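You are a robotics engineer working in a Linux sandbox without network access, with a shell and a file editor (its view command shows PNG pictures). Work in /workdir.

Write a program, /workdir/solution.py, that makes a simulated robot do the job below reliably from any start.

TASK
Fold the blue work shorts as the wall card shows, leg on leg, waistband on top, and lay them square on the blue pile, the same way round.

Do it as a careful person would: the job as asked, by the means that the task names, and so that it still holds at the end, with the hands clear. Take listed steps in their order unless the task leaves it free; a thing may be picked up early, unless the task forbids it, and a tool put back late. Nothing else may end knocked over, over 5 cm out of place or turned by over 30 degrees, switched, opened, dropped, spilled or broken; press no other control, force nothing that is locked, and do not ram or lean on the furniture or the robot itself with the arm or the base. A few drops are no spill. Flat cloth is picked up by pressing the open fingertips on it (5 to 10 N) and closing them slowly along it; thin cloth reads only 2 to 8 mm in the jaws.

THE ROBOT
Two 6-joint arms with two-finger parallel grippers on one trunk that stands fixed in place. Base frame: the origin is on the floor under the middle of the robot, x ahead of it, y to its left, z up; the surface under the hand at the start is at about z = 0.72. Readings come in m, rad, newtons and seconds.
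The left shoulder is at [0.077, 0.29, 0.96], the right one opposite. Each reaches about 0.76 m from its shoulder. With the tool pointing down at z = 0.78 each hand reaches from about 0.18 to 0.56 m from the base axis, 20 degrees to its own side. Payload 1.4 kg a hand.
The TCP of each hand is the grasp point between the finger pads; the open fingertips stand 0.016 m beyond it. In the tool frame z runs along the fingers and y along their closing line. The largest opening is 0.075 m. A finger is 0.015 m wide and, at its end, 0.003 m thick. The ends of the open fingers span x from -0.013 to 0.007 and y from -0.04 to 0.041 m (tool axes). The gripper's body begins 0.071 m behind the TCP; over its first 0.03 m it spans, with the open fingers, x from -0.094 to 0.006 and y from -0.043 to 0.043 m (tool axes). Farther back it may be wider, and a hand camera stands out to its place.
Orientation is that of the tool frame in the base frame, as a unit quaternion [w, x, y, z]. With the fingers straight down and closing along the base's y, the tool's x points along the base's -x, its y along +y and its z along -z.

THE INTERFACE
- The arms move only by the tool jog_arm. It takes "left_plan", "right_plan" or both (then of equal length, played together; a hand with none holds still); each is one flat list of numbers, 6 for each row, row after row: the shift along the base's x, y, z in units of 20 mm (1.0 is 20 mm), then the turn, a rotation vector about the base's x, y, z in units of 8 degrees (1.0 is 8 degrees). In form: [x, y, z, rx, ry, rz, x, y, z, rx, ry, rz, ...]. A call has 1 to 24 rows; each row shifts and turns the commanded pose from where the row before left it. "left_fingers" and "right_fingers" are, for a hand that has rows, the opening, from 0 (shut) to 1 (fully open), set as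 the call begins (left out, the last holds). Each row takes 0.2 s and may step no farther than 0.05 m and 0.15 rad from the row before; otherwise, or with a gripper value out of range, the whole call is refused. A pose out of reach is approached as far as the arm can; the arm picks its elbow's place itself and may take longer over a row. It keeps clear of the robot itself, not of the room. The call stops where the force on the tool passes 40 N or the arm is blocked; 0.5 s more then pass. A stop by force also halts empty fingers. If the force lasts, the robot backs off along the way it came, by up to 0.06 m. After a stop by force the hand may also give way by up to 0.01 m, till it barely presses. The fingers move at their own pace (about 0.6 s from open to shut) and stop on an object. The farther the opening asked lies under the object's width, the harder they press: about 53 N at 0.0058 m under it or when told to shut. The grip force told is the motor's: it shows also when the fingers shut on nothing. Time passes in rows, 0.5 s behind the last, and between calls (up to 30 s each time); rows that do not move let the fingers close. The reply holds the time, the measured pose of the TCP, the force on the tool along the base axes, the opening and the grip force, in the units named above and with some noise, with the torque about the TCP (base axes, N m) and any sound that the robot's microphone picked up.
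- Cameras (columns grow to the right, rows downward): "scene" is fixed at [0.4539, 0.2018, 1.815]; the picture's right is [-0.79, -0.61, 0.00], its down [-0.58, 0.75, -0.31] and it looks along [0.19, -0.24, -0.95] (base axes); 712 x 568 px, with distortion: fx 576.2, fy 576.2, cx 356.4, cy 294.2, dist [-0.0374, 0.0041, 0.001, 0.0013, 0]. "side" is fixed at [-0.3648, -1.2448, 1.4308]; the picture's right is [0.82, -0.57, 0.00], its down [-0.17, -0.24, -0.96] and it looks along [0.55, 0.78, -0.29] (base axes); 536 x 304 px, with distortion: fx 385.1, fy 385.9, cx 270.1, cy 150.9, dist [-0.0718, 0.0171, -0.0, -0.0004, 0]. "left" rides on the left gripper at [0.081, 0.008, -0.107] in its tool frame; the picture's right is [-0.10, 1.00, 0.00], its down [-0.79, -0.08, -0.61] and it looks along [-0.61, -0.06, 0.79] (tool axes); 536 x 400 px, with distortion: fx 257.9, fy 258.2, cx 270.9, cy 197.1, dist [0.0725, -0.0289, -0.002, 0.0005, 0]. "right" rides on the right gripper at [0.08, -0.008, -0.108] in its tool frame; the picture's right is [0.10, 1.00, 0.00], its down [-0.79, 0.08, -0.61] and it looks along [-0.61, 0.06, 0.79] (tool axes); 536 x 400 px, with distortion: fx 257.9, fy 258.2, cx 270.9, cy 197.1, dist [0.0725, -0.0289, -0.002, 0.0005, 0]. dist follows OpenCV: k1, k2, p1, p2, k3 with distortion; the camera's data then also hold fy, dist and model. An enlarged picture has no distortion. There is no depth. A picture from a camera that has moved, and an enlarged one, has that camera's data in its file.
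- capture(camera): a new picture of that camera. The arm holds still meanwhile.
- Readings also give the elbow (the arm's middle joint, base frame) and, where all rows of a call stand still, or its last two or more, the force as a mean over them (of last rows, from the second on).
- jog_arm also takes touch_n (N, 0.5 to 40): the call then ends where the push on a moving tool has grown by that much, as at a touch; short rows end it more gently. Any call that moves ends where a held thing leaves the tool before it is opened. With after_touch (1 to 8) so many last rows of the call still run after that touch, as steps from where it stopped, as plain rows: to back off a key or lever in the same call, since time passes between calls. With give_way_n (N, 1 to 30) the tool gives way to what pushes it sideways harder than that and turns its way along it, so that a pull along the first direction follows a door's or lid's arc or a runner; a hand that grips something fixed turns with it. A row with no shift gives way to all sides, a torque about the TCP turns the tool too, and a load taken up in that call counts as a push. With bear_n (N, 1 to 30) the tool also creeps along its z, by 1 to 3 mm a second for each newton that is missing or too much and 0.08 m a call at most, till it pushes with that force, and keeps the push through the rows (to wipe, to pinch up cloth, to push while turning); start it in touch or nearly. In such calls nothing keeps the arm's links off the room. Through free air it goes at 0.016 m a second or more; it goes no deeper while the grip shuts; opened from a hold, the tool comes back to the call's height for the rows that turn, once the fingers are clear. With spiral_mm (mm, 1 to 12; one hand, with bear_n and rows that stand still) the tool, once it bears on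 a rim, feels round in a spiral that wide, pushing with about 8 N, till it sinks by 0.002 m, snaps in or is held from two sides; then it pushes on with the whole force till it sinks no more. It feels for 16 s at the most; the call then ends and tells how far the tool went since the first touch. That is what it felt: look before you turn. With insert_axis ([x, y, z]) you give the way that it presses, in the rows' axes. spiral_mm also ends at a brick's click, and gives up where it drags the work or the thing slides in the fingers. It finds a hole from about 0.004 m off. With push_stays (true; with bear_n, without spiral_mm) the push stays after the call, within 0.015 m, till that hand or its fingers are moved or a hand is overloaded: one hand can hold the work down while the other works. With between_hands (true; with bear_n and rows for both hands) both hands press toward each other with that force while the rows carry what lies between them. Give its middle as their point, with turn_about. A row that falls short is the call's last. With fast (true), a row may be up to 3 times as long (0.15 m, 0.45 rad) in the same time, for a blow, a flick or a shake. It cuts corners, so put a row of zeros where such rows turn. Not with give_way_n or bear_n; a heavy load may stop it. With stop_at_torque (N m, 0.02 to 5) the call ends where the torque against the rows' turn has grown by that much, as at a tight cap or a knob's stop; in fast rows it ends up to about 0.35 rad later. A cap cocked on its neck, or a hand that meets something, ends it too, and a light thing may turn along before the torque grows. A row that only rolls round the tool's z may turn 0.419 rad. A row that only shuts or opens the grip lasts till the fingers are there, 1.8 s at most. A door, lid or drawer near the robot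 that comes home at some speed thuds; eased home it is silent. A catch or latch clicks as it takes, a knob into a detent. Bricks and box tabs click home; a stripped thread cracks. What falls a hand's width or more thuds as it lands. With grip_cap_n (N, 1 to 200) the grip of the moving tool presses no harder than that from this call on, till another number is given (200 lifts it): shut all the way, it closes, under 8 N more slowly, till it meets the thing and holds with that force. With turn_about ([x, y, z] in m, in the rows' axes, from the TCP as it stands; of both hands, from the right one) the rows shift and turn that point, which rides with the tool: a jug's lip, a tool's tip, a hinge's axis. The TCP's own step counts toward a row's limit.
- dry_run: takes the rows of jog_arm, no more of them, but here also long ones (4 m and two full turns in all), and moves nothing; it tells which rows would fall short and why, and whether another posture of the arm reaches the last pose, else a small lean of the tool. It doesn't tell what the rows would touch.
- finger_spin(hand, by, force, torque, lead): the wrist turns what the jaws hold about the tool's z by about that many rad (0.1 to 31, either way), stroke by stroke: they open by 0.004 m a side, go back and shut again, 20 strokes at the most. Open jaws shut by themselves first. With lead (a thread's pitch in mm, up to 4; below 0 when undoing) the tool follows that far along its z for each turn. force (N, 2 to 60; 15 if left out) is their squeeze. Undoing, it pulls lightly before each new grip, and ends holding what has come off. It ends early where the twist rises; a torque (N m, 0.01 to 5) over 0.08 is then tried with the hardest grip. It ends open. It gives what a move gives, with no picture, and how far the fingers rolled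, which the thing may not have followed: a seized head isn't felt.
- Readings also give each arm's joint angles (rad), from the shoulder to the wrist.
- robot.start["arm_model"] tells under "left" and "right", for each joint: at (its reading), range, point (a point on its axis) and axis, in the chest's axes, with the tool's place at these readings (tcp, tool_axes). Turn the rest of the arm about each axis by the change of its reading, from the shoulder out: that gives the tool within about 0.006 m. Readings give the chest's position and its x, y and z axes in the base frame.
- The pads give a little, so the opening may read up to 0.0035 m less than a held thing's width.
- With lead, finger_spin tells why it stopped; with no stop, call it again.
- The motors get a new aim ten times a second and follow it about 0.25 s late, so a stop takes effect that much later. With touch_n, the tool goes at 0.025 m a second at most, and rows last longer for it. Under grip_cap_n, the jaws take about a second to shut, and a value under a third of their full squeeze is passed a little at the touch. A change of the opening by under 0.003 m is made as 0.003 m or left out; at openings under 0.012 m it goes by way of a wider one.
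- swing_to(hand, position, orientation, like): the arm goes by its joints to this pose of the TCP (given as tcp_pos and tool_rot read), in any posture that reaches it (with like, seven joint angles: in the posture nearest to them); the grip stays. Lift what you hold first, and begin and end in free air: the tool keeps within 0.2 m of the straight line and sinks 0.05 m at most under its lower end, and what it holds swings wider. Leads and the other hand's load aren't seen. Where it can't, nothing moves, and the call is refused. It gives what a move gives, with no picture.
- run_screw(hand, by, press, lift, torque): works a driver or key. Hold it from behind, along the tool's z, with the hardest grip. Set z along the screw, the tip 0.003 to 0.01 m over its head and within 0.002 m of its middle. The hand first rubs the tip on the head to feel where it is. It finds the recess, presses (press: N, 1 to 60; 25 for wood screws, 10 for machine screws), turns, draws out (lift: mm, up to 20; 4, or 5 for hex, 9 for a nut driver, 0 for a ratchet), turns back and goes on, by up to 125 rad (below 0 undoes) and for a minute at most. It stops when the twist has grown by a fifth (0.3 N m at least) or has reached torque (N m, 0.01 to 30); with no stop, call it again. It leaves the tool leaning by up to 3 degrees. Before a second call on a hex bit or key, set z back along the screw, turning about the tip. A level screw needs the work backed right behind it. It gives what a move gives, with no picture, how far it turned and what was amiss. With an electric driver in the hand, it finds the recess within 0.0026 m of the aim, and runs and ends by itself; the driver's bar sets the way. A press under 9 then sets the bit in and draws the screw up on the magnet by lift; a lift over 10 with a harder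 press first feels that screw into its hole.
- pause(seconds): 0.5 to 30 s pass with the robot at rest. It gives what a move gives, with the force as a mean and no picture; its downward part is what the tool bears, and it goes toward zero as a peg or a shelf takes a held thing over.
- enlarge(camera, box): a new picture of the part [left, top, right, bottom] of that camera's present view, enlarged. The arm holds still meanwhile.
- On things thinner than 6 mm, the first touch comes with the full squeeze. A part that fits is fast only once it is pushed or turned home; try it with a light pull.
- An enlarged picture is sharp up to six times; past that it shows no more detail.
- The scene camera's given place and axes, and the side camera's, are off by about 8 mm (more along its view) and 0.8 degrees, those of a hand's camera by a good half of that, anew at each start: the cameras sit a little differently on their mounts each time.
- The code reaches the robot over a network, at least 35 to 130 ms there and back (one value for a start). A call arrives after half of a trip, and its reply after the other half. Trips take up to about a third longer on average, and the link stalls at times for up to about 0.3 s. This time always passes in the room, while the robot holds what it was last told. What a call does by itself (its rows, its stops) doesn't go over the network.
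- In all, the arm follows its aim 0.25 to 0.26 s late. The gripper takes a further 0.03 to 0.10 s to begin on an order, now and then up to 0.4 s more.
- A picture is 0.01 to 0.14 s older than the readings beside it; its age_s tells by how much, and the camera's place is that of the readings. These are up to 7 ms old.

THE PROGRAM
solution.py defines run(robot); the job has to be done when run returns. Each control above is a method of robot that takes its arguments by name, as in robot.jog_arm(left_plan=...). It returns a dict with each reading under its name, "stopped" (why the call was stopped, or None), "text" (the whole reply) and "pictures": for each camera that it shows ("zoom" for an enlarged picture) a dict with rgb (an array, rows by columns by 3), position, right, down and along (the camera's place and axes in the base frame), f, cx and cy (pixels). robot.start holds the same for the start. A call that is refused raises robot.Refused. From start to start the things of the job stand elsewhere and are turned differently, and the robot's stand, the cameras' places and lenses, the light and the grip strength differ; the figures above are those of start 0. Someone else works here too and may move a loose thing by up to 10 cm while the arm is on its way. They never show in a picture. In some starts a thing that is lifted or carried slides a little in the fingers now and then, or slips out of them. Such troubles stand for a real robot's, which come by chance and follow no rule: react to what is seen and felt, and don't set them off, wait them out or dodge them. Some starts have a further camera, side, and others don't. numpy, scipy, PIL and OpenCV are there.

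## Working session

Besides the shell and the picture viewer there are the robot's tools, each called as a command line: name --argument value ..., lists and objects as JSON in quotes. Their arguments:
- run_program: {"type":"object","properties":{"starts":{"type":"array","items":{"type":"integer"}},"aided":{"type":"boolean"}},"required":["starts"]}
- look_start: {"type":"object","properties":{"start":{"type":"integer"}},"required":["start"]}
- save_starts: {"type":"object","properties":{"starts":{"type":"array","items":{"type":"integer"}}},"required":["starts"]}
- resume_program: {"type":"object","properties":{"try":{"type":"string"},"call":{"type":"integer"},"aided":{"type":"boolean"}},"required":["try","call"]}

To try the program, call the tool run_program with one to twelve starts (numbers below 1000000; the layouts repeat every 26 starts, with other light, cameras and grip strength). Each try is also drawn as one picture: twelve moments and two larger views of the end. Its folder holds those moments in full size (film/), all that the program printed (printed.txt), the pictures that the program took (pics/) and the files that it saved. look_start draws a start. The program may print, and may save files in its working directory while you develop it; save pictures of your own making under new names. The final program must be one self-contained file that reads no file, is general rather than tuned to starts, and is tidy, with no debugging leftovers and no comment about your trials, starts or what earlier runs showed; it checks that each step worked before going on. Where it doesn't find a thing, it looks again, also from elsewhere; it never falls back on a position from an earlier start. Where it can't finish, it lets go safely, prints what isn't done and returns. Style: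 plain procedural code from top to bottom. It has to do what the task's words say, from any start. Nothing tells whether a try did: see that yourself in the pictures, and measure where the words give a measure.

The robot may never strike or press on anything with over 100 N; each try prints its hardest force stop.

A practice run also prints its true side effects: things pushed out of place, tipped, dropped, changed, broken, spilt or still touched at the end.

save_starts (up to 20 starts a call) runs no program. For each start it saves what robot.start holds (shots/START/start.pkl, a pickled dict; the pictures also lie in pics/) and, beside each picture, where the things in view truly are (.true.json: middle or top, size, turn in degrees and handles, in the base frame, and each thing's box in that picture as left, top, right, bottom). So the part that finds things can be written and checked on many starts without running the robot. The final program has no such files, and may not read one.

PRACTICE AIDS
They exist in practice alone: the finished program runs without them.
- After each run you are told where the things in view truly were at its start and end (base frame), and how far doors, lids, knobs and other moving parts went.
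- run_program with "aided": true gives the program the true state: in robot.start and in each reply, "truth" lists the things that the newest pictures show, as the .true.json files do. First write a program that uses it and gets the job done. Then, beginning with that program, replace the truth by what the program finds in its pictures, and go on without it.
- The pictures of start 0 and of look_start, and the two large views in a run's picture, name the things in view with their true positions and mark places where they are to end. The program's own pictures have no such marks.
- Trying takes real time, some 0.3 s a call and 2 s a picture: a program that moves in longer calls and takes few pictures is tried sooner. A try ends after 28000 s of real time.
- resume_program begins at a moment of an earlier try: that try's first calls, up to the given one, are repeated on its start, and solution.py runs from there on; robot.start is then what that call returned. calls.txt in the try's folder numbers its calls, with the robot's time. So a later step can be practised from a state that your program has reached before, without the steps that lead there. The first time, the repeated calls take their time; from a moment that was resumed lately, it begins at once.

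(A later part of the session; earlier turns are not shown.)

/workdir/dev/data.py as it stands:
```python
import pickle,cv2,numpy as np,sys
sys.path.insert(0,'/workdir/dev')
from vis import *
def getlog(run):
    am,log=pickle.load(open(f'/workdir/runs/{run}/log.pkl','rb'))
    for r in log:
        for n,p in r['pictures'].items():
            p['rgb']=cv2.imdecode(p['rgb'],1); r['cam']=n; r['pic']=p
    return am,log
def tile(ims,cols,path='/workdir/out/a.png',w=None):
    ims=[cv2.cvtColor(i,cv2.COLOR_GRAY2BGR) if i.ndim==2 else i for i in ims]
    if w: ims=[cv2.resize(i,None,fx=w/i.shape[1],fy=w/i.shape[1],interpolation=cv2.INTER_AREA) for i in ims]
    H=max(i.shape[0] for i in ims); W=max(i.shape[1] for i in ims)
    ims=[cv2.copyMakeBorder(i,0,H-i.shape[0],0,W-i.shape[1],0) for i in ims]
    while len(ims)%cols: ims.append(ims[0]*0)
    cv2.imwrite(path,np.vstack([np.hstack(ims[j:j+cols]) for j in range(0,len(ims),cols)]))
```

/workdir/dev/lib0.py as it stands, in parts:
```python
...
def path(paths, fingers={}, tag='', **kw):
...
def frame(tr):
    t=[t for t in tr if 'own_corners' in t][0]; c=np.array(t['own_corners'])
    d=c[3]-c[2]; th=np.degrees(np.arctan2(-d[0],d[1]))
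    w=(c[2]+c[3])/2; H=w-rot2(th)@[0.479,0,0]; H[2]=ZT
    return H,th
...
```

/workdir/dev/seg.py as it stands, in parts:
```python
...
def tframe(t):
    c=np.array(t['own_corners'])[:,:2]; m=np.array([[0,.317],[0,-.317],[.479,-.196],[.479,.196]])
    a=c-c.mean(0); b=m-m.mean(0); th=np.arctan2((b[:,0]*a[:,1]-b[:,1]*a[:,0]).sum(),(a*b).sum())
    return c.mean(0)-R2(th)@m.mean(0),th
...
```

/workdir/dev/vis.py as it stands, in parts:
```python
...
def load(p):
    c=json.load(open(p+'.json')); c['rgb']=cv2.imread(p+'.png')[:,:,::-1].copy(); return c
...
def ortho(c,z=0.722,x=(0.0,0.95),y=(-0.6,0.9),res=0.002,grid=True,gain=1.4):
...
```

View /workdir/out/a.png

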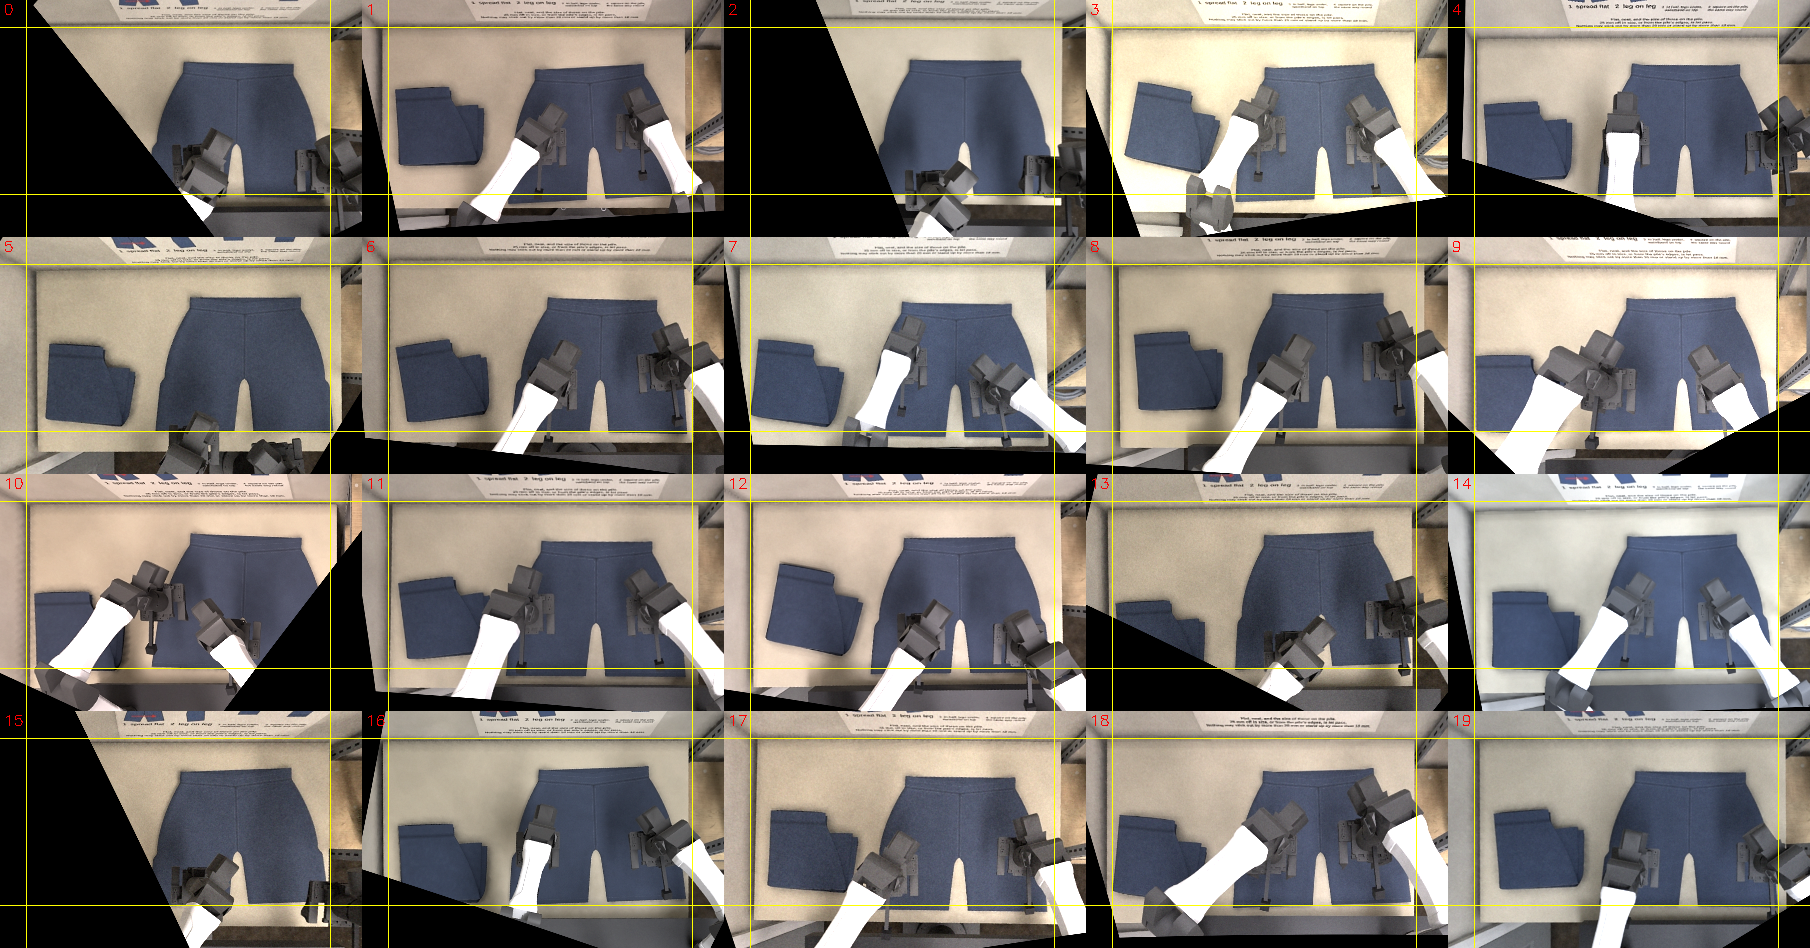

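```bash
cd /workdir; for r in 006 007 008 009 010 011 012; do echo $r $(ls runs/${r}_start8/pics | grep png | tr '\n' ' '); done; python3 - <<'E'
import sys,glob; sys.path.insert(0,'/workdir/dev')
from data import *
ims=[]
for r in ('006','007','010','012'):
    for f in sorted(glob.glob(f'/workdir/runs/{r}_start8/pics/*scene.png'))[-4:]:
        o=ortho(load(f[:-4]),z=0.724,x=(0.05,0.85),y=(-0.45,0.5),res=0.0022,gain=1.7); cv2.putText(o,r+f[-14:-10],(3,14),0,0.5,(0,0,255),1); ims.append(o)
tile(ims,4)
E
```

```text
006 000_left.png 000_right.png 000_scene.png 000_side.png 005_scene.png 007_scene.png 010_scene.png
007 017_scene.png 022_left.png 023_right.png 025_left.png 026_right.png 027_scene.png
008 018_scene.png 028_left.png 029_right.png 032_scene.png 033_zoom.png 036_scene.png 038_scene.png 039_left.png 040_right.png 045_scene.png
009 019_scene.png 026_scene.png 031_left.png 032_right.png 034_left.png 035_right.png 036_scene.png
010 019_scene.png 026_scene.png 032_left.png 033_right.png 035_left.png 036_right.png
011 038_scene.png 039_zoom.png 040_left.png 041_right.png 043_left.png 044_right.png 045_scene.png 047_left.png 048_right.png 052_scene.png
012 032_left.png 033_right.png 035_left.png 036_right.png 039_scene.png 040_left.png 041_right.png 043_left.png 044_right.png 047_left.png 048_right.png 053_scene.png
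```

View /workdir/out/a.png

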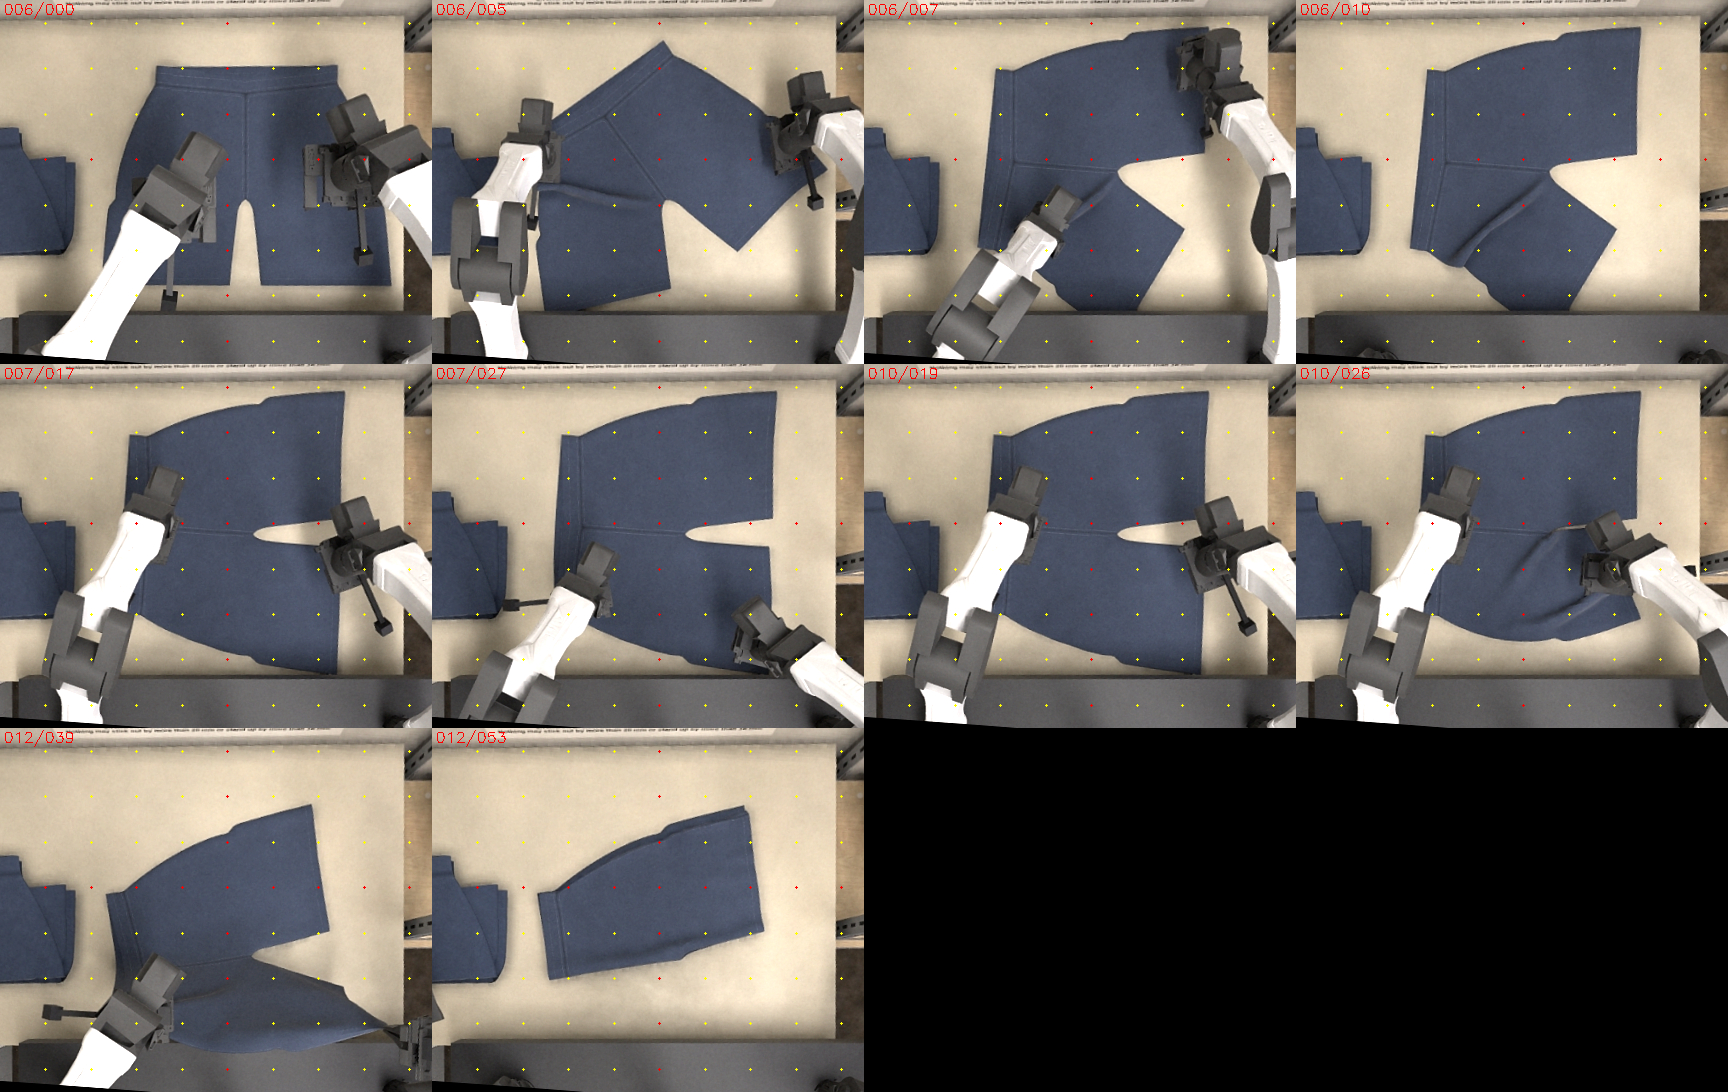

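```bash
cd /workdir; mkdir -p src; cat > src/a_base.py <<'E'
"""Fold the work shorts leg on leg, then in half, and lay them square on the pile.

Lengths are metres and angles degrees (joints: radians), in the base frame.
A hand pose is (fingertips, rotation).  A place on the table is (x, y, heading).
"""
import cv2
import numpy as np
from scipy.optimize import least_squares
from scipy.spatial.transform import Rotation

TABLE = 0.72
HANDS = ('left', 'right')
SIDE = {'left': 1, 'right': -1}
JOINTS = [0, 1, 3, 4, 5, 6]     # the entries of the joint readings that move
FINGERTIP = 0.016               # from the TCP to the fingertips
UP = np.array([0.0, 0.0, 1.0])

# The cut of the shorts: u from the hems to the waistband, v from the middle seam to the left.
LEFT_CUT = np.array([(0.189, 0), (0.183, 0.009), (0.165, 0.0175), (0, 0.035), (0, 0.3185), (0.17, 0.302),
                     (0.192, 0.286), (0.225, 0.284), (0.30, 0.266), (0.37, 0.238), (0.44, 0.198), (0.479, 0.197)])
RIGHT_CUT = LEFT_CUT * (1, -1)
CROTCH, HEM_CORNER, WAIST_CORNER = LEFT_CUT[0], LEFT_CUT[4], LEFT_CUT[-1]
SPREAD_CUT = np.vstack([LEFT_CUT, RIGHT_CUT[:0:-1]])
STRIP_CUT = np.vstack([RIGHT_CUT, (0.479, 0)])
# Folded pairs about their middle, the waistband toward +u: the upper and the lower one of the pile.
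FOLDED_CUT = np.array([(0.135, 0.152), (0.131, -0.040), (0.087, -0.043), (0.062, -0.059), (0.061, -0.137),
                       (-0.11, -0.130), (-0.137, -0.119), (-0.129, 0.157)])
LOWER_CUT = np.array([(0.125, 0.150), (0.125, -0.039), (0.087, -0.040), (0.06, -0.056), (0.053, -0.151),
                      (-0.05, -0.145), (-0.11, -0.134), (-0.146, -0.110), (-0.133, 0.155)])
# A shape is a list of layers: (outline, height over the table).
SPREAD = [(SPREAD_CUT, 0.002), (SPREAD_CUT, 0.008)]
STRIP = [(STRIP_CUT, 0.003), (STRIP_CUT, 0.013)]
PILE = [(FOLDED_CUT, 0.030), (LOWER_CUT, 0.008)]

state = {}


class Trouble(Exception):
    """A step can't be done."""


# ---------------------------------------------------------------- geometry

def turned(vector):
    return Rotation.from_rotvec(vector).as_matrix()


def spin(angle):
    c, s = np.cos(np.radians(angle)), np.sin(np.radians(angle))
    return np.array([[c, -s], [s, c]])


def direction(vector):
    return np.degrees(np.arctan2(vector[1], vector[0]))


def wrap(angle):
    return (angle + 180) % 360 - 180


def on_table(place, points):
    """Points of a thing that lies at this place, in the base frame."""
    return np.asarray(points) @ spin(place[2]).T + place[:2]


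def in_own(place, points):
    return (np.asarray(points) - place[:2]) @ spin(place[2])


def placed(point, spot, heading):
    """The place of a thing that has its own point at this spot."""
    return np.r_[spot - spin(heading) @ point, heading]


def outside(outline, points):
    """How far each point lies outside an outline (below 0: inside)."""
    sides = np.roll(outline, -1, 0) - outline
    d = points[:, None] - outline
    along = np.clip((d * sides).sum(2) / (sides * sides).sum(1), 0, 1)
    distance = np.sqrt(((d - along[..., None] * sides) ** 2).sum(2).min(1))
    spans = (d[..., 1] < 0) != (d[..., 1] < sides[:, 1])
    before = (d[..., 0] * sides[:, 1] - d[..., 1] * sides[:, 0]) * np.sign(sides[:, 1]) < 0
    return np.where((spans & before).sum(1) % 2, -distance, distance)


def rim(outline):
    """Points a centimetre apart along an outline, and the outward normals there."""
    points, normals = [], []
    for a, b in zip(outline, np.roll(outline, -1, 0)):
        length = np.linalg.norm(b - a)
        n = max(1, round(length / 0.01))
        points += [a + (b - a) * (k + 0.5) / n for k in range(n)]
        normals += [spin(90) @ (b - a) / length] * n
    points, normals = np.array(points), np.array(normals)
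    return points, normals * np.sign(outside(outline, points + 0.001 * normals))[:, None]


# ---------------------------------------------------------------- the arms

def forward(hand, q):
    """The TCP and the tool's rotation at these joint angles, with each joint's point and axis."""
    model = state['model'][hand]
    rotation, shift, points, axes = np.eye(3), state['chest'], [], []
    for angle, j in zip(q, JOINTS):
        point, axis = np.array(model['point'][j]), np.array(model['axis'][j])
        points.append(rotation @ point + shift)
        axes.append(rotation @ axis)
        step = cv2.Rodrigues(axis / np.linalg.norm(axis) * (angle - model['at'][j]))[0]
        shift, rotation = shift + rotation @ (point - step @ point), rotation @ step
    return rotation @ model['tcp'] + shift, rotation @ np.transpose(model['tool_axes']), np.array(points), np.array(axes)


def inverse(hand, tcp, rotation, q):
    """The joint angles near q that bring the tool closest to a pose."""
    low, high = np.array(state['model'][hand]['range'])[JOINTS].T
    for _ in range(20):
        at, tool, points, axes = forward(hand, q)
        error = np.r_[tcp - at, 0.2 * Rotation.from_matrix(rotation @ tool.T).as_rotvec()]
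        if np.linalg.norm(error) < 5e-4:
            break
        slope = np.vstack([np.cross(axes, at - points).T, 0.2 * axes.T])
        change = slope.T @ np.linalg.solve(slope @ slope.T + 2e-4 * np.eye(6), error)
        q = np.clip(q + change * min(1, 0.3 / np.abs(change).max()), low, high)
    return q


def misreading(hand, q, offsets):
    """The rotation and shift that take a pose as read at q to where it truly is."""
    read_at, read_tool = forward(hand, q)[:2]
    true_at, true_tool = forward(hand, q + offsets)[:2]
    rotation = true_tool @ read_tool.T
    return rotation, true_at - rotation @ read_at


def joints(hand):
    return np.array(state['reply'][hand + '_joint angles'])[JOINTS]


def as_read(hand):
    w, x, y, z = state['reply'][hand + '_tool_rot']
    return np.array(state['reply'][hand + '_tcp_pos']), Rotation.from_quat([x, y, z, w]).as_matrix()


def where(hand):
    """The true pose of a hand."""
    tcp, tool = as_read(hand)
    rotation, shift = misreading(hand, joints(hand), state['errors'][hand][:6])
    return rotation @ (tcp + FINGERTIP * tool[:, 2]) + shift, rotation @ tool


def take_stock(hands):
    """Count the next move from where the hands are, so that it makes up for their trailing."""
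    for hand in hands:
        state['aim'][hand], state['command'][hand] = where(hand), as_read(hand)


def from_shoulder(hand, spot):
    return np.asarray(spot) - state['model'][hand]['point'][0][:2]


def pose(spot, height, yaw, *leans):
    """A hand pose over a spot.  Each lean (angle, heading) swings the fingers toward that heading."""
    tool = turned(np.radians(yaw) * UP) @ np.diag([-1.0, 1.0, -1.0])
    for angle, heading in leans:
        tool = turned(np.radians(angle) * np.r_[spin(heading) @ (0, -1), 0]) @ tool
    return np.r_[spot, TABLE + height], tool


def stretch(hand, spot):
    """The lean that a hand needs to reach a spot on the table."""
    reach = from_shoulder(hand, spot)
    return np.clip((np.linalg.norm(reach) - 0.46) / 0.0042, 0, 50), direction(reach)


def raised(poses, height):
    return {hand: (tips + height * UP, tool) for hand, (tips, tool) in poses.items()}


def aimed(hands):
    return {hand: state['aim'][hand] for hand in hands}


def width(hand):
    return state['reply'][hand + '_width']


def move(way, step=0.045, fingers=None, **options):
    """Take the hands through a list of {hand: pose}; tell whether they got to the last one."""
    hands = list(way[0])
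    poses = {hand: [state['aim'][hand]] for hand in hands}
    for goal in way:
        start = {hand: poses[hand][-1] for hand in hands}
        shift = {hand: goal[hand][0] - start[hand][0] for hand in hands}
        turn = {hand: Rotation.from_matrix(goal[hand][1] @ start[hand][1].T).as_rotvec() for hand in hands}
        n = int(max(max(np.linalg.norm(shift[hand]) / step, np.linalg.norm(turn[hand]) / 0.125) for hand in hands)) + 1
        for hand in hands:
            poses[hand] += [(start[hand][0] + shift[hand] * k / n, turned(turn[hand] * k / n) @ start[hand][1])
                            for k in range(1, n + 1)]
    for first in range(1, len(poses[hands[0]]), 24):
        plans = dict(options)
        for hand in hands:
            q, offsets, rows = joints(hand), state['errors'][hand][:6], []
            for tips, tool in poses[hand][first:first + 24]:
                tcp = tips - FINGERTIP * tool[:, 2]
                q = inverse(hand, tcp, tool, q + offsets) - offsets
                rotation, shift = misreading(hand, q, offsets)
                last_tcp, last_tool = state['command'][hand]
                row_shift = rotation.T @ (tcp - shift) - last_tcp
                row_turn = Rotation.from_matrix(rotation.T @ tool @ last_tool.T).as_rotvec()
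                row_shift *= min(1, 0.049 / (np.linalg.norm(row_shift) + 1e-9))
                row_turn *= min(1, 0.148 / (np.linalg.norm(row_turn) + 1e-9))
                rows += [*(row_shift / 0.02), *(np.degrees(row_turn) / 8)]
                state['aim'][hand] = tips, tool
                state['command'][hand] = last_tcp + row_shift, turned(row_turn) @ last_tool
            plans[hand + '_plan'] = [float(value) for value in rows]
            if fingers is not None:
                plans[hand + '_fingers'] = fingers
        state['reply'] = state['robot'].jog_arm(**plans)
        if state['reply']['stopped'] or any(np.linalg.norm(where(h)[0] - state['aim'][h][0]) > 0.04 for h in hands):
            take_stock(hands)
            return False
    return True


E
cat > src/b_see.py <<'E'
# ---------------------------------------------------------------- seeing

def blueness(rgb, blur):
    smooth = cv2.GaussianBlur(rgb.astype(np.float32), (0, 0), blur) + 6
    return np.log(smooth[..., 2] / smooth[..., 0]), smooth.mean(2)


def cloth_blueness(rgb):
    """How blue the cloth is to this camera, from a picture that shows cloth and table."""
    blue, light = blueness(rgb, 2)
    pale = np.median(blue[light > np.percentile(light, 80)])
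    cloth = (blue > pale + 0.28) & (blue < pale + 0.58)
    return np.median(blue[cloth]) if cloth.mean() > 0.02 else None


def see(camera):
    """Take a picture.  Its view holds labels (1 cloth, -1 table, 0 other) and rays to the cloth's edges."""
    picture = state['robot'].capture(camera=camera)['pictures'][camera]
    if state['blue'].get(camera) is None:
        state['blue'][camera] = cloth_blueness(picture['rgb'])
    level = state['blue'][camera]
    view = {'camera': camera, 'joints': joints(camera) if camera in HANDS else None,
            'position': np.array(picture['position']),
            'axes': np.transpose([picture['right'], picture['down'], picture['along']]),
            'lens': np.array([[picture['f'], 0, picture['cx']], [0, picture.get('fy', picture['f']), picture['cy']], [0, 0, 1]]),
            'bend': np.array(picture.get('dist', [0] * 5), float),
            'labels': np.zeros(picture['rgb'].shape[:2], np.float32), 'rays': np.zeros((0, 3))}
    if level is None:
        return view
    blue, light = blueness(picture['rgb'], 1.6)
    blue -= level
    cloth = cv2.morphologyEx(((blue > -0.12) & (blue < 0.2)).astype(np.uint8), cv2.MORPH_OPEN, np.ones((3, 3)))
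    lit = light > (1.15 * np.median(light[cloth > 0]) if cloth.any() else 0)
    table = cv2.morphologyEx(((blue < -0.34) & (blue > -0.6) & lit).astype(np.uint8), cv2.MORPH_OPEN, np.ones((2, 2)))
    view['labels'] = cloth.astype(np.float32) - table
    between = (cv2.distanceTransform(1 - cloth, cv2.DIST_L2, 3) < 4) & (cv2.distanceTransform(1 - table, cv2.DIST_L2, 3) < 3.5)
    over = blueness(picture['rgb'], 1)[0] - (level - 0.29)
    edges = []
    for dy, dx in ((0, 1), (1, 0)):
        a, b = over[:over.shape[0] - dy, :over.shape[1] - dx], over[dy:, dx:]
        y, x = np.nonzero((a * b < 0) & between[:a.shape[0], :a.shape[1]])
        share = a[y, x] / (a[y, x] - b[y, x])
        edges.append(np.c_[x + share * dx, y + share * dy])
    edges = np.vstack(edges)
    if len(edges):
        edges = edges[np.unique(edges // 4, axis=0, return_index=True)[1]]
        flat = cv2.undistortPoints(edges[:, None].astype(float), view['lens'], view['bend'])[:, 0]
        rays = np.c_[flat, np.ones(len(flat))]
        view['rays'] = rays[rays @ view['axes'][2] < -0.3 * np.linalg.norm(rays, axis=1)]
    return view


def viewpoint(view, errors):
    """The true position and axes of a view's camera.  Errors: six joint offsets, the mount's turn, its shift."""
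    error = errors[view['camera']]
    position, axes = view['position'] + view['axes'] @ error[9:], view['axes'] @ turned(error[6:9])
    if view['joints'] is None:
        return position, axes
    rotation, shift = misreading(view['camera'], view['joints'], error[:6])
    return rotation @ position + shift, rotation @ axes


def sight_lines(views, errors):
    """Each edge ray as its spot at table height, its run for each metre of height, and that spot's likely error."""
    lines = []
    for view in views:
        position, axes = viewpoint(view, errors)
        rays, height = view['rays'] @ axes.T, position[2] - TABLE
        run = rays[:, :2] / np.minimum(rays[:, 2:], -0.05)
        blur = 0.0015 if view['joints'] is None else 0.005
        lines.append(np.c_[position[:2] - run * height, run, 0.001 + blur * height * (1 + (run ** 2).sum(1))])
    return np.vstack(lines)


def miss(lines, shape, place):
    """How far each sight line passes outside a shape at this place."""
    return np.min([outside(outline, in_own(place, lines[:, :2] + height * lines[:, 2:4])) for outline, height in shape], 0)


def labels_at(views, spots, height):
    """What the views show at these spots: from 1 (cloth) to -1 (table); 0 where they don't tell."""
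    total, count = 0, 0
    for view in views:
        position, axes = viewpoint(view, state['errors'])
        ahead = (np.c_[spots, np.full(len(spots), TABLE + height)] - position) @ axes
        flat = ahead[:, :2] / np.maximum(ahead[:, 2:], 1e-3)
        r2 = (flat ** 2).sum(1, keepdims=True)
        pixels = flat * (1 + view['bend'][0] * r2 + view['bend'][1] * r2 ** 2) @ view['lens'][:2, :2] + view['lens'][:2, 2]
        rows, columns = view['labels'].shape
        shown = (r2[:, 0] < 2) & (pixels >= 0).all(1) & (pixels <= (columns - 1, rows - 1)).all(1)
        x, y = np.where(shown[:, None], pixels, 0).round().astype(int).T
        label = view['labels'][y, x] * shown
        total, count = total + label, count + np.abs(label)
    return total / np.maximum(count, 1)


def within(points, part):
    if part is None:
        return np.ones(len(points), bool)
    return (points[:, 0] > part[0]) & (points[:, 0] < part[1]) & (points[:, 1] > part[2]) & (points[:, 1] < part[3])


def search(views, shape, guess, shift, turn, part=None):
    """The place near the guess where most of the outline has cloth inside it and table outside."""
    points, normals = rim(shape[0][0])
    points, normals = points[within(points, part)], normals[within(points, part)]
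    middle = points.mean(0)
    centre, cell = on_table(guess, middle), 0.005
    half = int((np.linalg.norm(points - middle, axis=1).max() + shift + 0.03) / cell) + 2
    grid = np.stack(np.meshgrid(*[np.arange(-half, half + 1)] * 2, indexing='ij'), -1).reshape(-1, 2)
    chart = labels_at(views, centre + cell * grid, np.mean([height for _, height in shape]))
    chart = cv2.GaussianBlur(chart.reshape(2 * half + 1, -1), (0, 0), 1).ravel()
    steps = grid[(np.abs(grid).max(1) <= shift / cell) & (grid % 2 == 0).all(1)]
    stride = np.array([2 * half + 1, 1])
    best = (-np.inf, guess)
    for change in np.arange(-(turn // 2), turn // 2 + 1) * 2.0:
        heading = guess[2] + change
        inner, outer = [(((points - middle + band * normals) @ spin(heading).T / cell).round().astype(int) + half) @ stride
                        for band in (-0.012, 0.012)]
        cells = (steps @ stride)[:, None]
        score = np.clip(np.minimum(chart[cells + inner], -chart[cells + outer]), -0.4, 1).mean(1)
        score -= 0.03 * ((steps * cell / shift) ** 2).sum(1) + 0.03 * (change / turn) ** 2
        if score.max() > best[0]:
            best = score.max(), placed(middle, centre + cell * steps[score.argmax()], heading)
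    return best[1]


def locate(views, shape, guess, shift=0.12, turn=16, part=None):
    """The place of a shape, or of a part (u from, u to, v from, v to) of it; None if the views don't show it."""
    place = search(views, shape, guess, shift, turn, part)
    points, normals = rim(shape[0][0])
    points, normals = points[within(points, part)], normals[within(points, part)]
    middle, height = points.mean(0), np.mean([height for _, height in shape])
    lines = sight_lines(views, state['errors'])
    for band, scale in ((0.02, 3), (0.01, 1)):
        spots = in_own(place, lines[:, :2] + height * lines[:, 2:4])
        near = lines[within(spots, part) & (np.abs(miss(lines, shape, place)) < band)]
        if len(near) < 10:
            return None
        centre, heading = on_table(place, middle), place[2]
        fit = least_squares(lambda x: np.r_[miss(near, shape, placed(middle, centre + x[:2] / 100, heading + x[2])) / near[:, 4], x / 2],
                            np.zeros(3), loss='cauchy', f_scale=scale, diff_step=1e-4)
        place = placed(middle, centre + fit.x[:2] / 100, heading + fit.x[2])
    inner, outer = [labels_at(views, on_table(place, points + band * normals), height) for band in (-0.012, 0.012)]
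    agrees, differs = np.mean((inner > 0.3) & (outer < -0.3)), np.mean(inner < -0.3)
    doubt = np.sqrt(np.diag(np.linalg.inv(fit.jac.T @ fit.jac)))
    state['fit'] = agrees, differs, doubt, len(near)
    return place if agrees > 0.25 and differs < 0.15 and doubt[:2].max() < 0.3 else None


def adjust(views, things, scales):
    """Fit the errors of arms and cameras, and the places of the things, to all these views together.

    things is a list of (shape, place).  Gives the new places and, for each view, the share of its edges that fit.
    """
    cameras = sorted({view['camera'] for view in views})
    likely = {camera: np.r_[[0.045] * 6, [0.008] * 3, [0.004] * 3] if camera in HANDS else
              np.r_[[0] * 6, [0.014] * 3, [0.012] * 3] for camera in cameras}
    thinned = [dict(view, rays=view['rays'][::len(view['rays']) // 150 + 1]) for view in views]

    def unpack(x):
        errors = {camera: x[12 * k:12 * k + 12] * likely[camera] for k, camera in enumerate(cameras)}
        return errors, [place + change * (0.03, 0.03, 3) for (_, place), change in zip(things, x[12 * len(cameras):].reshape(-1, 3))]

    def misses(x, some):
        errors, places = unpack(x)
        lines = sight_lines(some, errors)
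        return np.min([miss(lines, shape, place) for (shape, _), place in zip(things, places)], 0) / lines[:, 4]

    def costs(x, scale):
        errors, edges = unpack(x)[0], misses(x, thinned)
        # Joint offsets mostly turn the hand; they leave the TCP within some millimetres of its reading.
        drift = [forward(view['camera'], view['joints'] + errors[view['camera']][:6])[0] - forward(view['camera'], view['joints'])[0]
                 for view in views if view['joints'] is not None]
        return np.r_[np.sign(edges) * np.sqrt(np.log1p((edges / scale) ** 2)), x, np.ravel(drift) / 0.007]

    x = np.r_[np.concatenate([state['errors'][camera] / np.maximum(likely[camera], 1e-9) for camera in cameras]), np.zeros(3 * len(things))]
    for scale in scales:
        x = least_squares(costs, x, args=(scale,), max_nfev=8, ftol=1e-3).x
    errors, places = unpack(x)
    state['errors'].update(errors)
    return places, [np.mean(np.abs(misses(x, [view])) < 1.5) if len(view['rays']) else 0 for view in thinned]


E
cat > dev/t6.py <<'E'
import sys,time; sys.path.insert(0,'/workdir/dev')
from data import *; from seg import tframe
exec(open('/workdir/src/a_base.py').read()+open('/workdir/src/b_see.py').read())
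np.set_printoptions(precision=1,suppress=True,linewidth=190)
class Fake:
    def capture(s,camera): return {'pictures':{camera:s.pic}}
def rd(h,st):
    state['reply']=st; return as_read(h)
for run in('017_start1','017_start17','017_start5','017_start0'):
    am,log=getlog(run); st=pickle.load(open(f'shots/{run[9:]}/start.pkl','rb'))
    ts=[t for q in log for t in q['truth']]
    H,th=tframe([t for t in ts if 'own_corners' in t][0]); S=np.r_[H,np.degrees(th)]
    t={t['centre'][2]:t for t in ts if 'folded' in t['name']}[0.744]; P=np.r_[t['centre'][:2],t['yaw']+90]
    f=Fake(); state.update(robot=f,model=am,chest=np.array([0,0,.96]),blue={},errors={c:np.zeros(12) for c in('left','right','scene')})
    views=[]
    for r in log:
        h=r['cam']; f.pic=r['pic']
        if h in HANDS:
            p0,R0=rd(h,st); c=st['pictures'][h]; C0=np.transpose([c['right'],c['down'],c['along']]); mp=R0.T@(np.array(c['position'])-p0); mR=R0.T@C0
            c=r['pic']; R=np.transpose([c['right'],c['down'],c['along']])@mR.T; p=c['position']-R@mp
            q=joints(h)
            for i in range(5): q=inverse(h,p,R,q)
            qq=np.zeros(7); qq[JOINTS]=q; state['reply']={h+'_joint angles':qq}
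        elif h!='scene': continue
        v=see(h); v['tcp']=p if h in HANDS else None; views.append(v)
    by={c:[v for v in views if v['camera']==c] for c in('left','right','scene')}
    if run.endswith('t1'):
        for h in HANDS: print([(k,(v['tcp']*100).round().tolist(),len(v['rays'])) for k,v in enumerate(by[h])])
    t0=time.time()
    sh=locate(by['scene'][:1],SPREAD,np.array([0.24,0,0]),0.25,20); print(run,'scene',(sh-S)*[1e3,1e3,1],state['fit'],time.time()-t0)
    use=by['scene'][:1]+by['left'][:6]+by['right'][:6]
    (sh,),sc=adjust(use,[(SPREAD,sh)],(8,3)); print(' adj',(sh-S)*[1e3,1e3,1],np.array(sc)*100,time.time()-t0)
    pl=locate(by['scene'][:1]+by['left'],PILE,np.r_[on_table(sh,(0.2,0.55)),sh[2]],0.2,30); print(' pile',(pl-P)*[1e3,1e3,1],state['fit'],time.time()-t0)
    (sh,pl),sc=adjust(use,[(SPREAD,sh),(PILE,pl)],(2,1)); print(' adj',(sh-S)*[1e3,1e3,1],(pl-P)*[1e3,1e3,1],np.array(sc)*100,time.time()-t0)
    for c in state['errors']: print('  ',c,np.degrees(state['errors'][c][:9]),state['errors'][c][9:]*1e3)
    for h in HANDS:
        out=[]
        for v in by[h]:
            l=sight_lines([v],state['errors']); m=np.minimum(miss(l,SPREAD,S),miss(l,PILE,P)); m=m[np.abs(m)<0.02]; out.append(np.sqrt(np.mean(m**2))*1e3 if len(m) else -1)
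        print('  rms',h,np.array(out))
E
python3 dev/t6.py
```

```text
[(0, [31.0, 11.0, 99.0], 387), (1, [24.0, 27.0, 108.0], 377), (2, [33.0, 24.0, 117.0], 219), (3, [30.0, 22.0, 105.0], 306), (4, [45.0, 20.0, 100.0], 259), (5, [30.0, 24.0, 90.0], 267), (6, [30.0, 22.0, 80.0], 232), (7, [47.0, 19.0, 82.0], 237), (8, [55.0, 18.0, 86.0], 86), (9, [30.0, 20.0, 86.0], 315), (10, [36.0, 20.0, 90.0], 235), (11, [24.0, 27.0, 108.0], 383), (12, [22.0, 42.0, 107.0], 268), (13, [27.0, 36.0, 107.0], 155)]
[(0, [36.0, -15.0, 93.0], 249), (1, [24.0, -25.0, 108.0], 345), (2, [33.0, -22.0, 117.0], 251), (3, [30.0, -20.0, 105.0], 303), (4, [45.0, -18.0, 100.0], 314), (5, [30.0, -22.0, 90.0], 201), (6, [30.0, -20.0, 80.0], 158), (7, [47.0, -17.0, 82.0], 169), (8, [55.0, -16.0, 86.0], 152), (9, [30.0, -18.0, 86.0], 280), (10, [36.0, -18.0, 90.0], 164), (11, [24.0, -25.0, 108.0], 339)]
017_start1 scene [-19.5   8.8   0.2] (np.float64(0.8734177215189873), np.float64(0.004219409282700422), array([0.1, 0. , 0.2]), 312) 0.1745738983154297
 adj [ 0.2 -0.7  0.4] [ 50.7  73.6  70.6  57.3 100.   93.1 100.   99.2  76.5  48.4  76.2  74.3  99. ] 3.887425661087036
 pile [-7.   2.7 -0.1] (np.float64(0.7592592592592593), np.float64(0.0), array([0. , 0. , 0.2]), 833) 4.0644824504852295
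 adj [0.  0.3 0.4] [-3.7  3.6  0.3] [ 72.9  98.4  91.3  57.3 100.   91.5 100.   99.2  98.3  73.8  94.1  96.2 100. ] 8.115734577178955
   left [-0.2 -0.   0.   0.2  0.   0.8 -0.5 -0.4 -0.5] [ 3.9 -5.7 -2.6]
   right [-0.6 -0.5  1.  -0.8 -1.7  1.1 -0.7  0.4  0.6] [-3.7 -3.4  6.3]
   scene [-0.   0.  -0.  -0.   0.  -0.   0.4  0.2 -0.4] [  2.5  -7.9 -11.3]
  rms left [ 2.9  5.2  4.9  2.4  1.8  3.   3.   3.1  5.5  3.   5.   5.5 10.8  9.2]
  rms right [3.4 3.4 2.8 4.  3.7 4.5 4.4 3.5 4.  4.3 2.3 3.4]
017_start17 scene [-17.    8.4  -0.7] (np.float64(0.9831223628691983), np.float64(0.0), array([0. , 0. , 0.1]), 317) 0.14155316352844238
 adj [ 1.8 -2.1  0.6] [ 53.1  69.3  70.5  66.7  98.5  91.1 100.   99.2  63.6  43.1  67.   73.1  99. ] 3.8284413814544678
 pile [-6.   2.7  0.9] (np.float64(0.5277777777777778), np.float64(0.0), array([0. , 0. , 0.2]), 813) 4.018203258514404
 adj [2.2 0.8 1.4] [-8.4  8.7  1.5] [ 75.2  99.3  94.7  66.7  98.5  91.1 100.   99.2  93.8  68.5  88.4  83.7  99. ] 7.779109477996826
   left [-0.4  1.4 -1.8  3.   1.2  3.2 -0.4 -0.  -0.1] [-0.4  0.9  0.1]
   right [ 0.7 -0.5  0.5 -2.1 -0.7  0.6 -1.1 -0.   0.1] [-2.3 -3.5 -4.9]
   scene [ 0.   0.  -0.  -0.  -0.   0.   0.6 -0.6 -2. ] [ 6.2 -5.3 -4. ]
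  rms left [ 5.5  7.2  6.   3.6  5.2  4.9  2.8  5.1  5.5  4.5  7.9  7.7 14.6 13.1]
  rms right [6.3 5.1 6.8 6.1 5.3 6.5 7.4 4.6 6.6 7.2 4.9 5.1]
017_start5 scene [  2.4 -27.3   0.4] (np.float64(0.9915611814345991), np.float64(0.0), array([0. , 0. , 0.1]), 333) 0.14236783981323242
 adj [ 1.  -5.5  0.8] [ 55.   75.   77.9  77.6  95.9  97.6  98.4  85.8  68.   62.5  87.4  94.6 100. ] 4.372945785522461
 pile [-6.8 -2.6  0.7] (np.float64(0.5462962962962963), np.float64(0.0), array([0. , 0. , 0.2]), 614) 4.524835824966431
 adj [2.6 2.9 1.8] [-14.5  11.3   1.6] [ 72.5 100.   95.6  77.6  95.9  97.6  99.2  99.2  91.3  93.3  97.  100.  100. ] 8.396230459213257
   left [-1.   1.1 -1.7  3.1  0.5  0.5 -0.9  0.1 -0.1] [ 4.1 -1.9  2.7]
   right [ 2.  -1.   1.6 -4.9  0.1 -5.7 -0.4  0.6  0.1] [-1.1  2.9 -1.6]
   scene [-0.   0.  -0.  -0.  -0.  -0.   1.1 -0.9 -1.1] [-4.7 -8.6 -0.5]
  rms left [ 7.5  9.4  7.4  5.9  6.5  6.3  4.2  6.3  8.7  6.5  9.4  9.2 15.6 15.4]
  rms right [7.  7.5 9.1 7.1 9.8 8.8 8.2 9.6 9.6 8.4 9.  7.8]
017_start0 scene [-6.3  5.3  0.3] (np.float64(0.7763713080168776), np.float64(0.0), array([0. , 0. , 0.1]), 302) 0.13397479057312012
 adj [ 2.2 -0.6  0.4] [ 65.8  70.9  73.5  50.   93.4  80.7 100.  100.   75.2  50.8  71.   77.2  98.6] 4.0483763217926025
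 pile [-5.3  2.7 -0.1] (np.float64(0.6388888888888888), np.float64(0.0), array([0. , 0. , 0.2]), 633) 4.21329140663147
 adj [ 2.3 -0.9  0.5] [-0.3  3.3 -0.8] [ 65.8  97.1  90.3  50.   93.4  80.  100.  100.  100.   68.3  89.3  88.3  99.3] 8.031612634658813
   left [-0.6 -0.1 -0.3 -0.2 -0.9  1.6 -0.5 -0.1 -0.2] [ 0.8  7.6 -1. ]
   right [ 0.2  0.2 -0.2 -0.3  0.5 -1.1  0.2  0.2  0.1] [ 1.  -2.7 -5.4]
   scene [-0.   0.  -0.   0.  -0.  -0.   0.3  0.  -0. ] [-3.9 -3.8 -1.5]
  rms left [2.9 3.3 2.9 2.2 2.7 2.9 3.8 4.7 6.5 4.  4.9 3.6 6.5 5.9]
  rms right [2.4 3.4 3.6 3.6 4.1 3.8 5.7 2.7 4.  2.8 3.  3.6]
```

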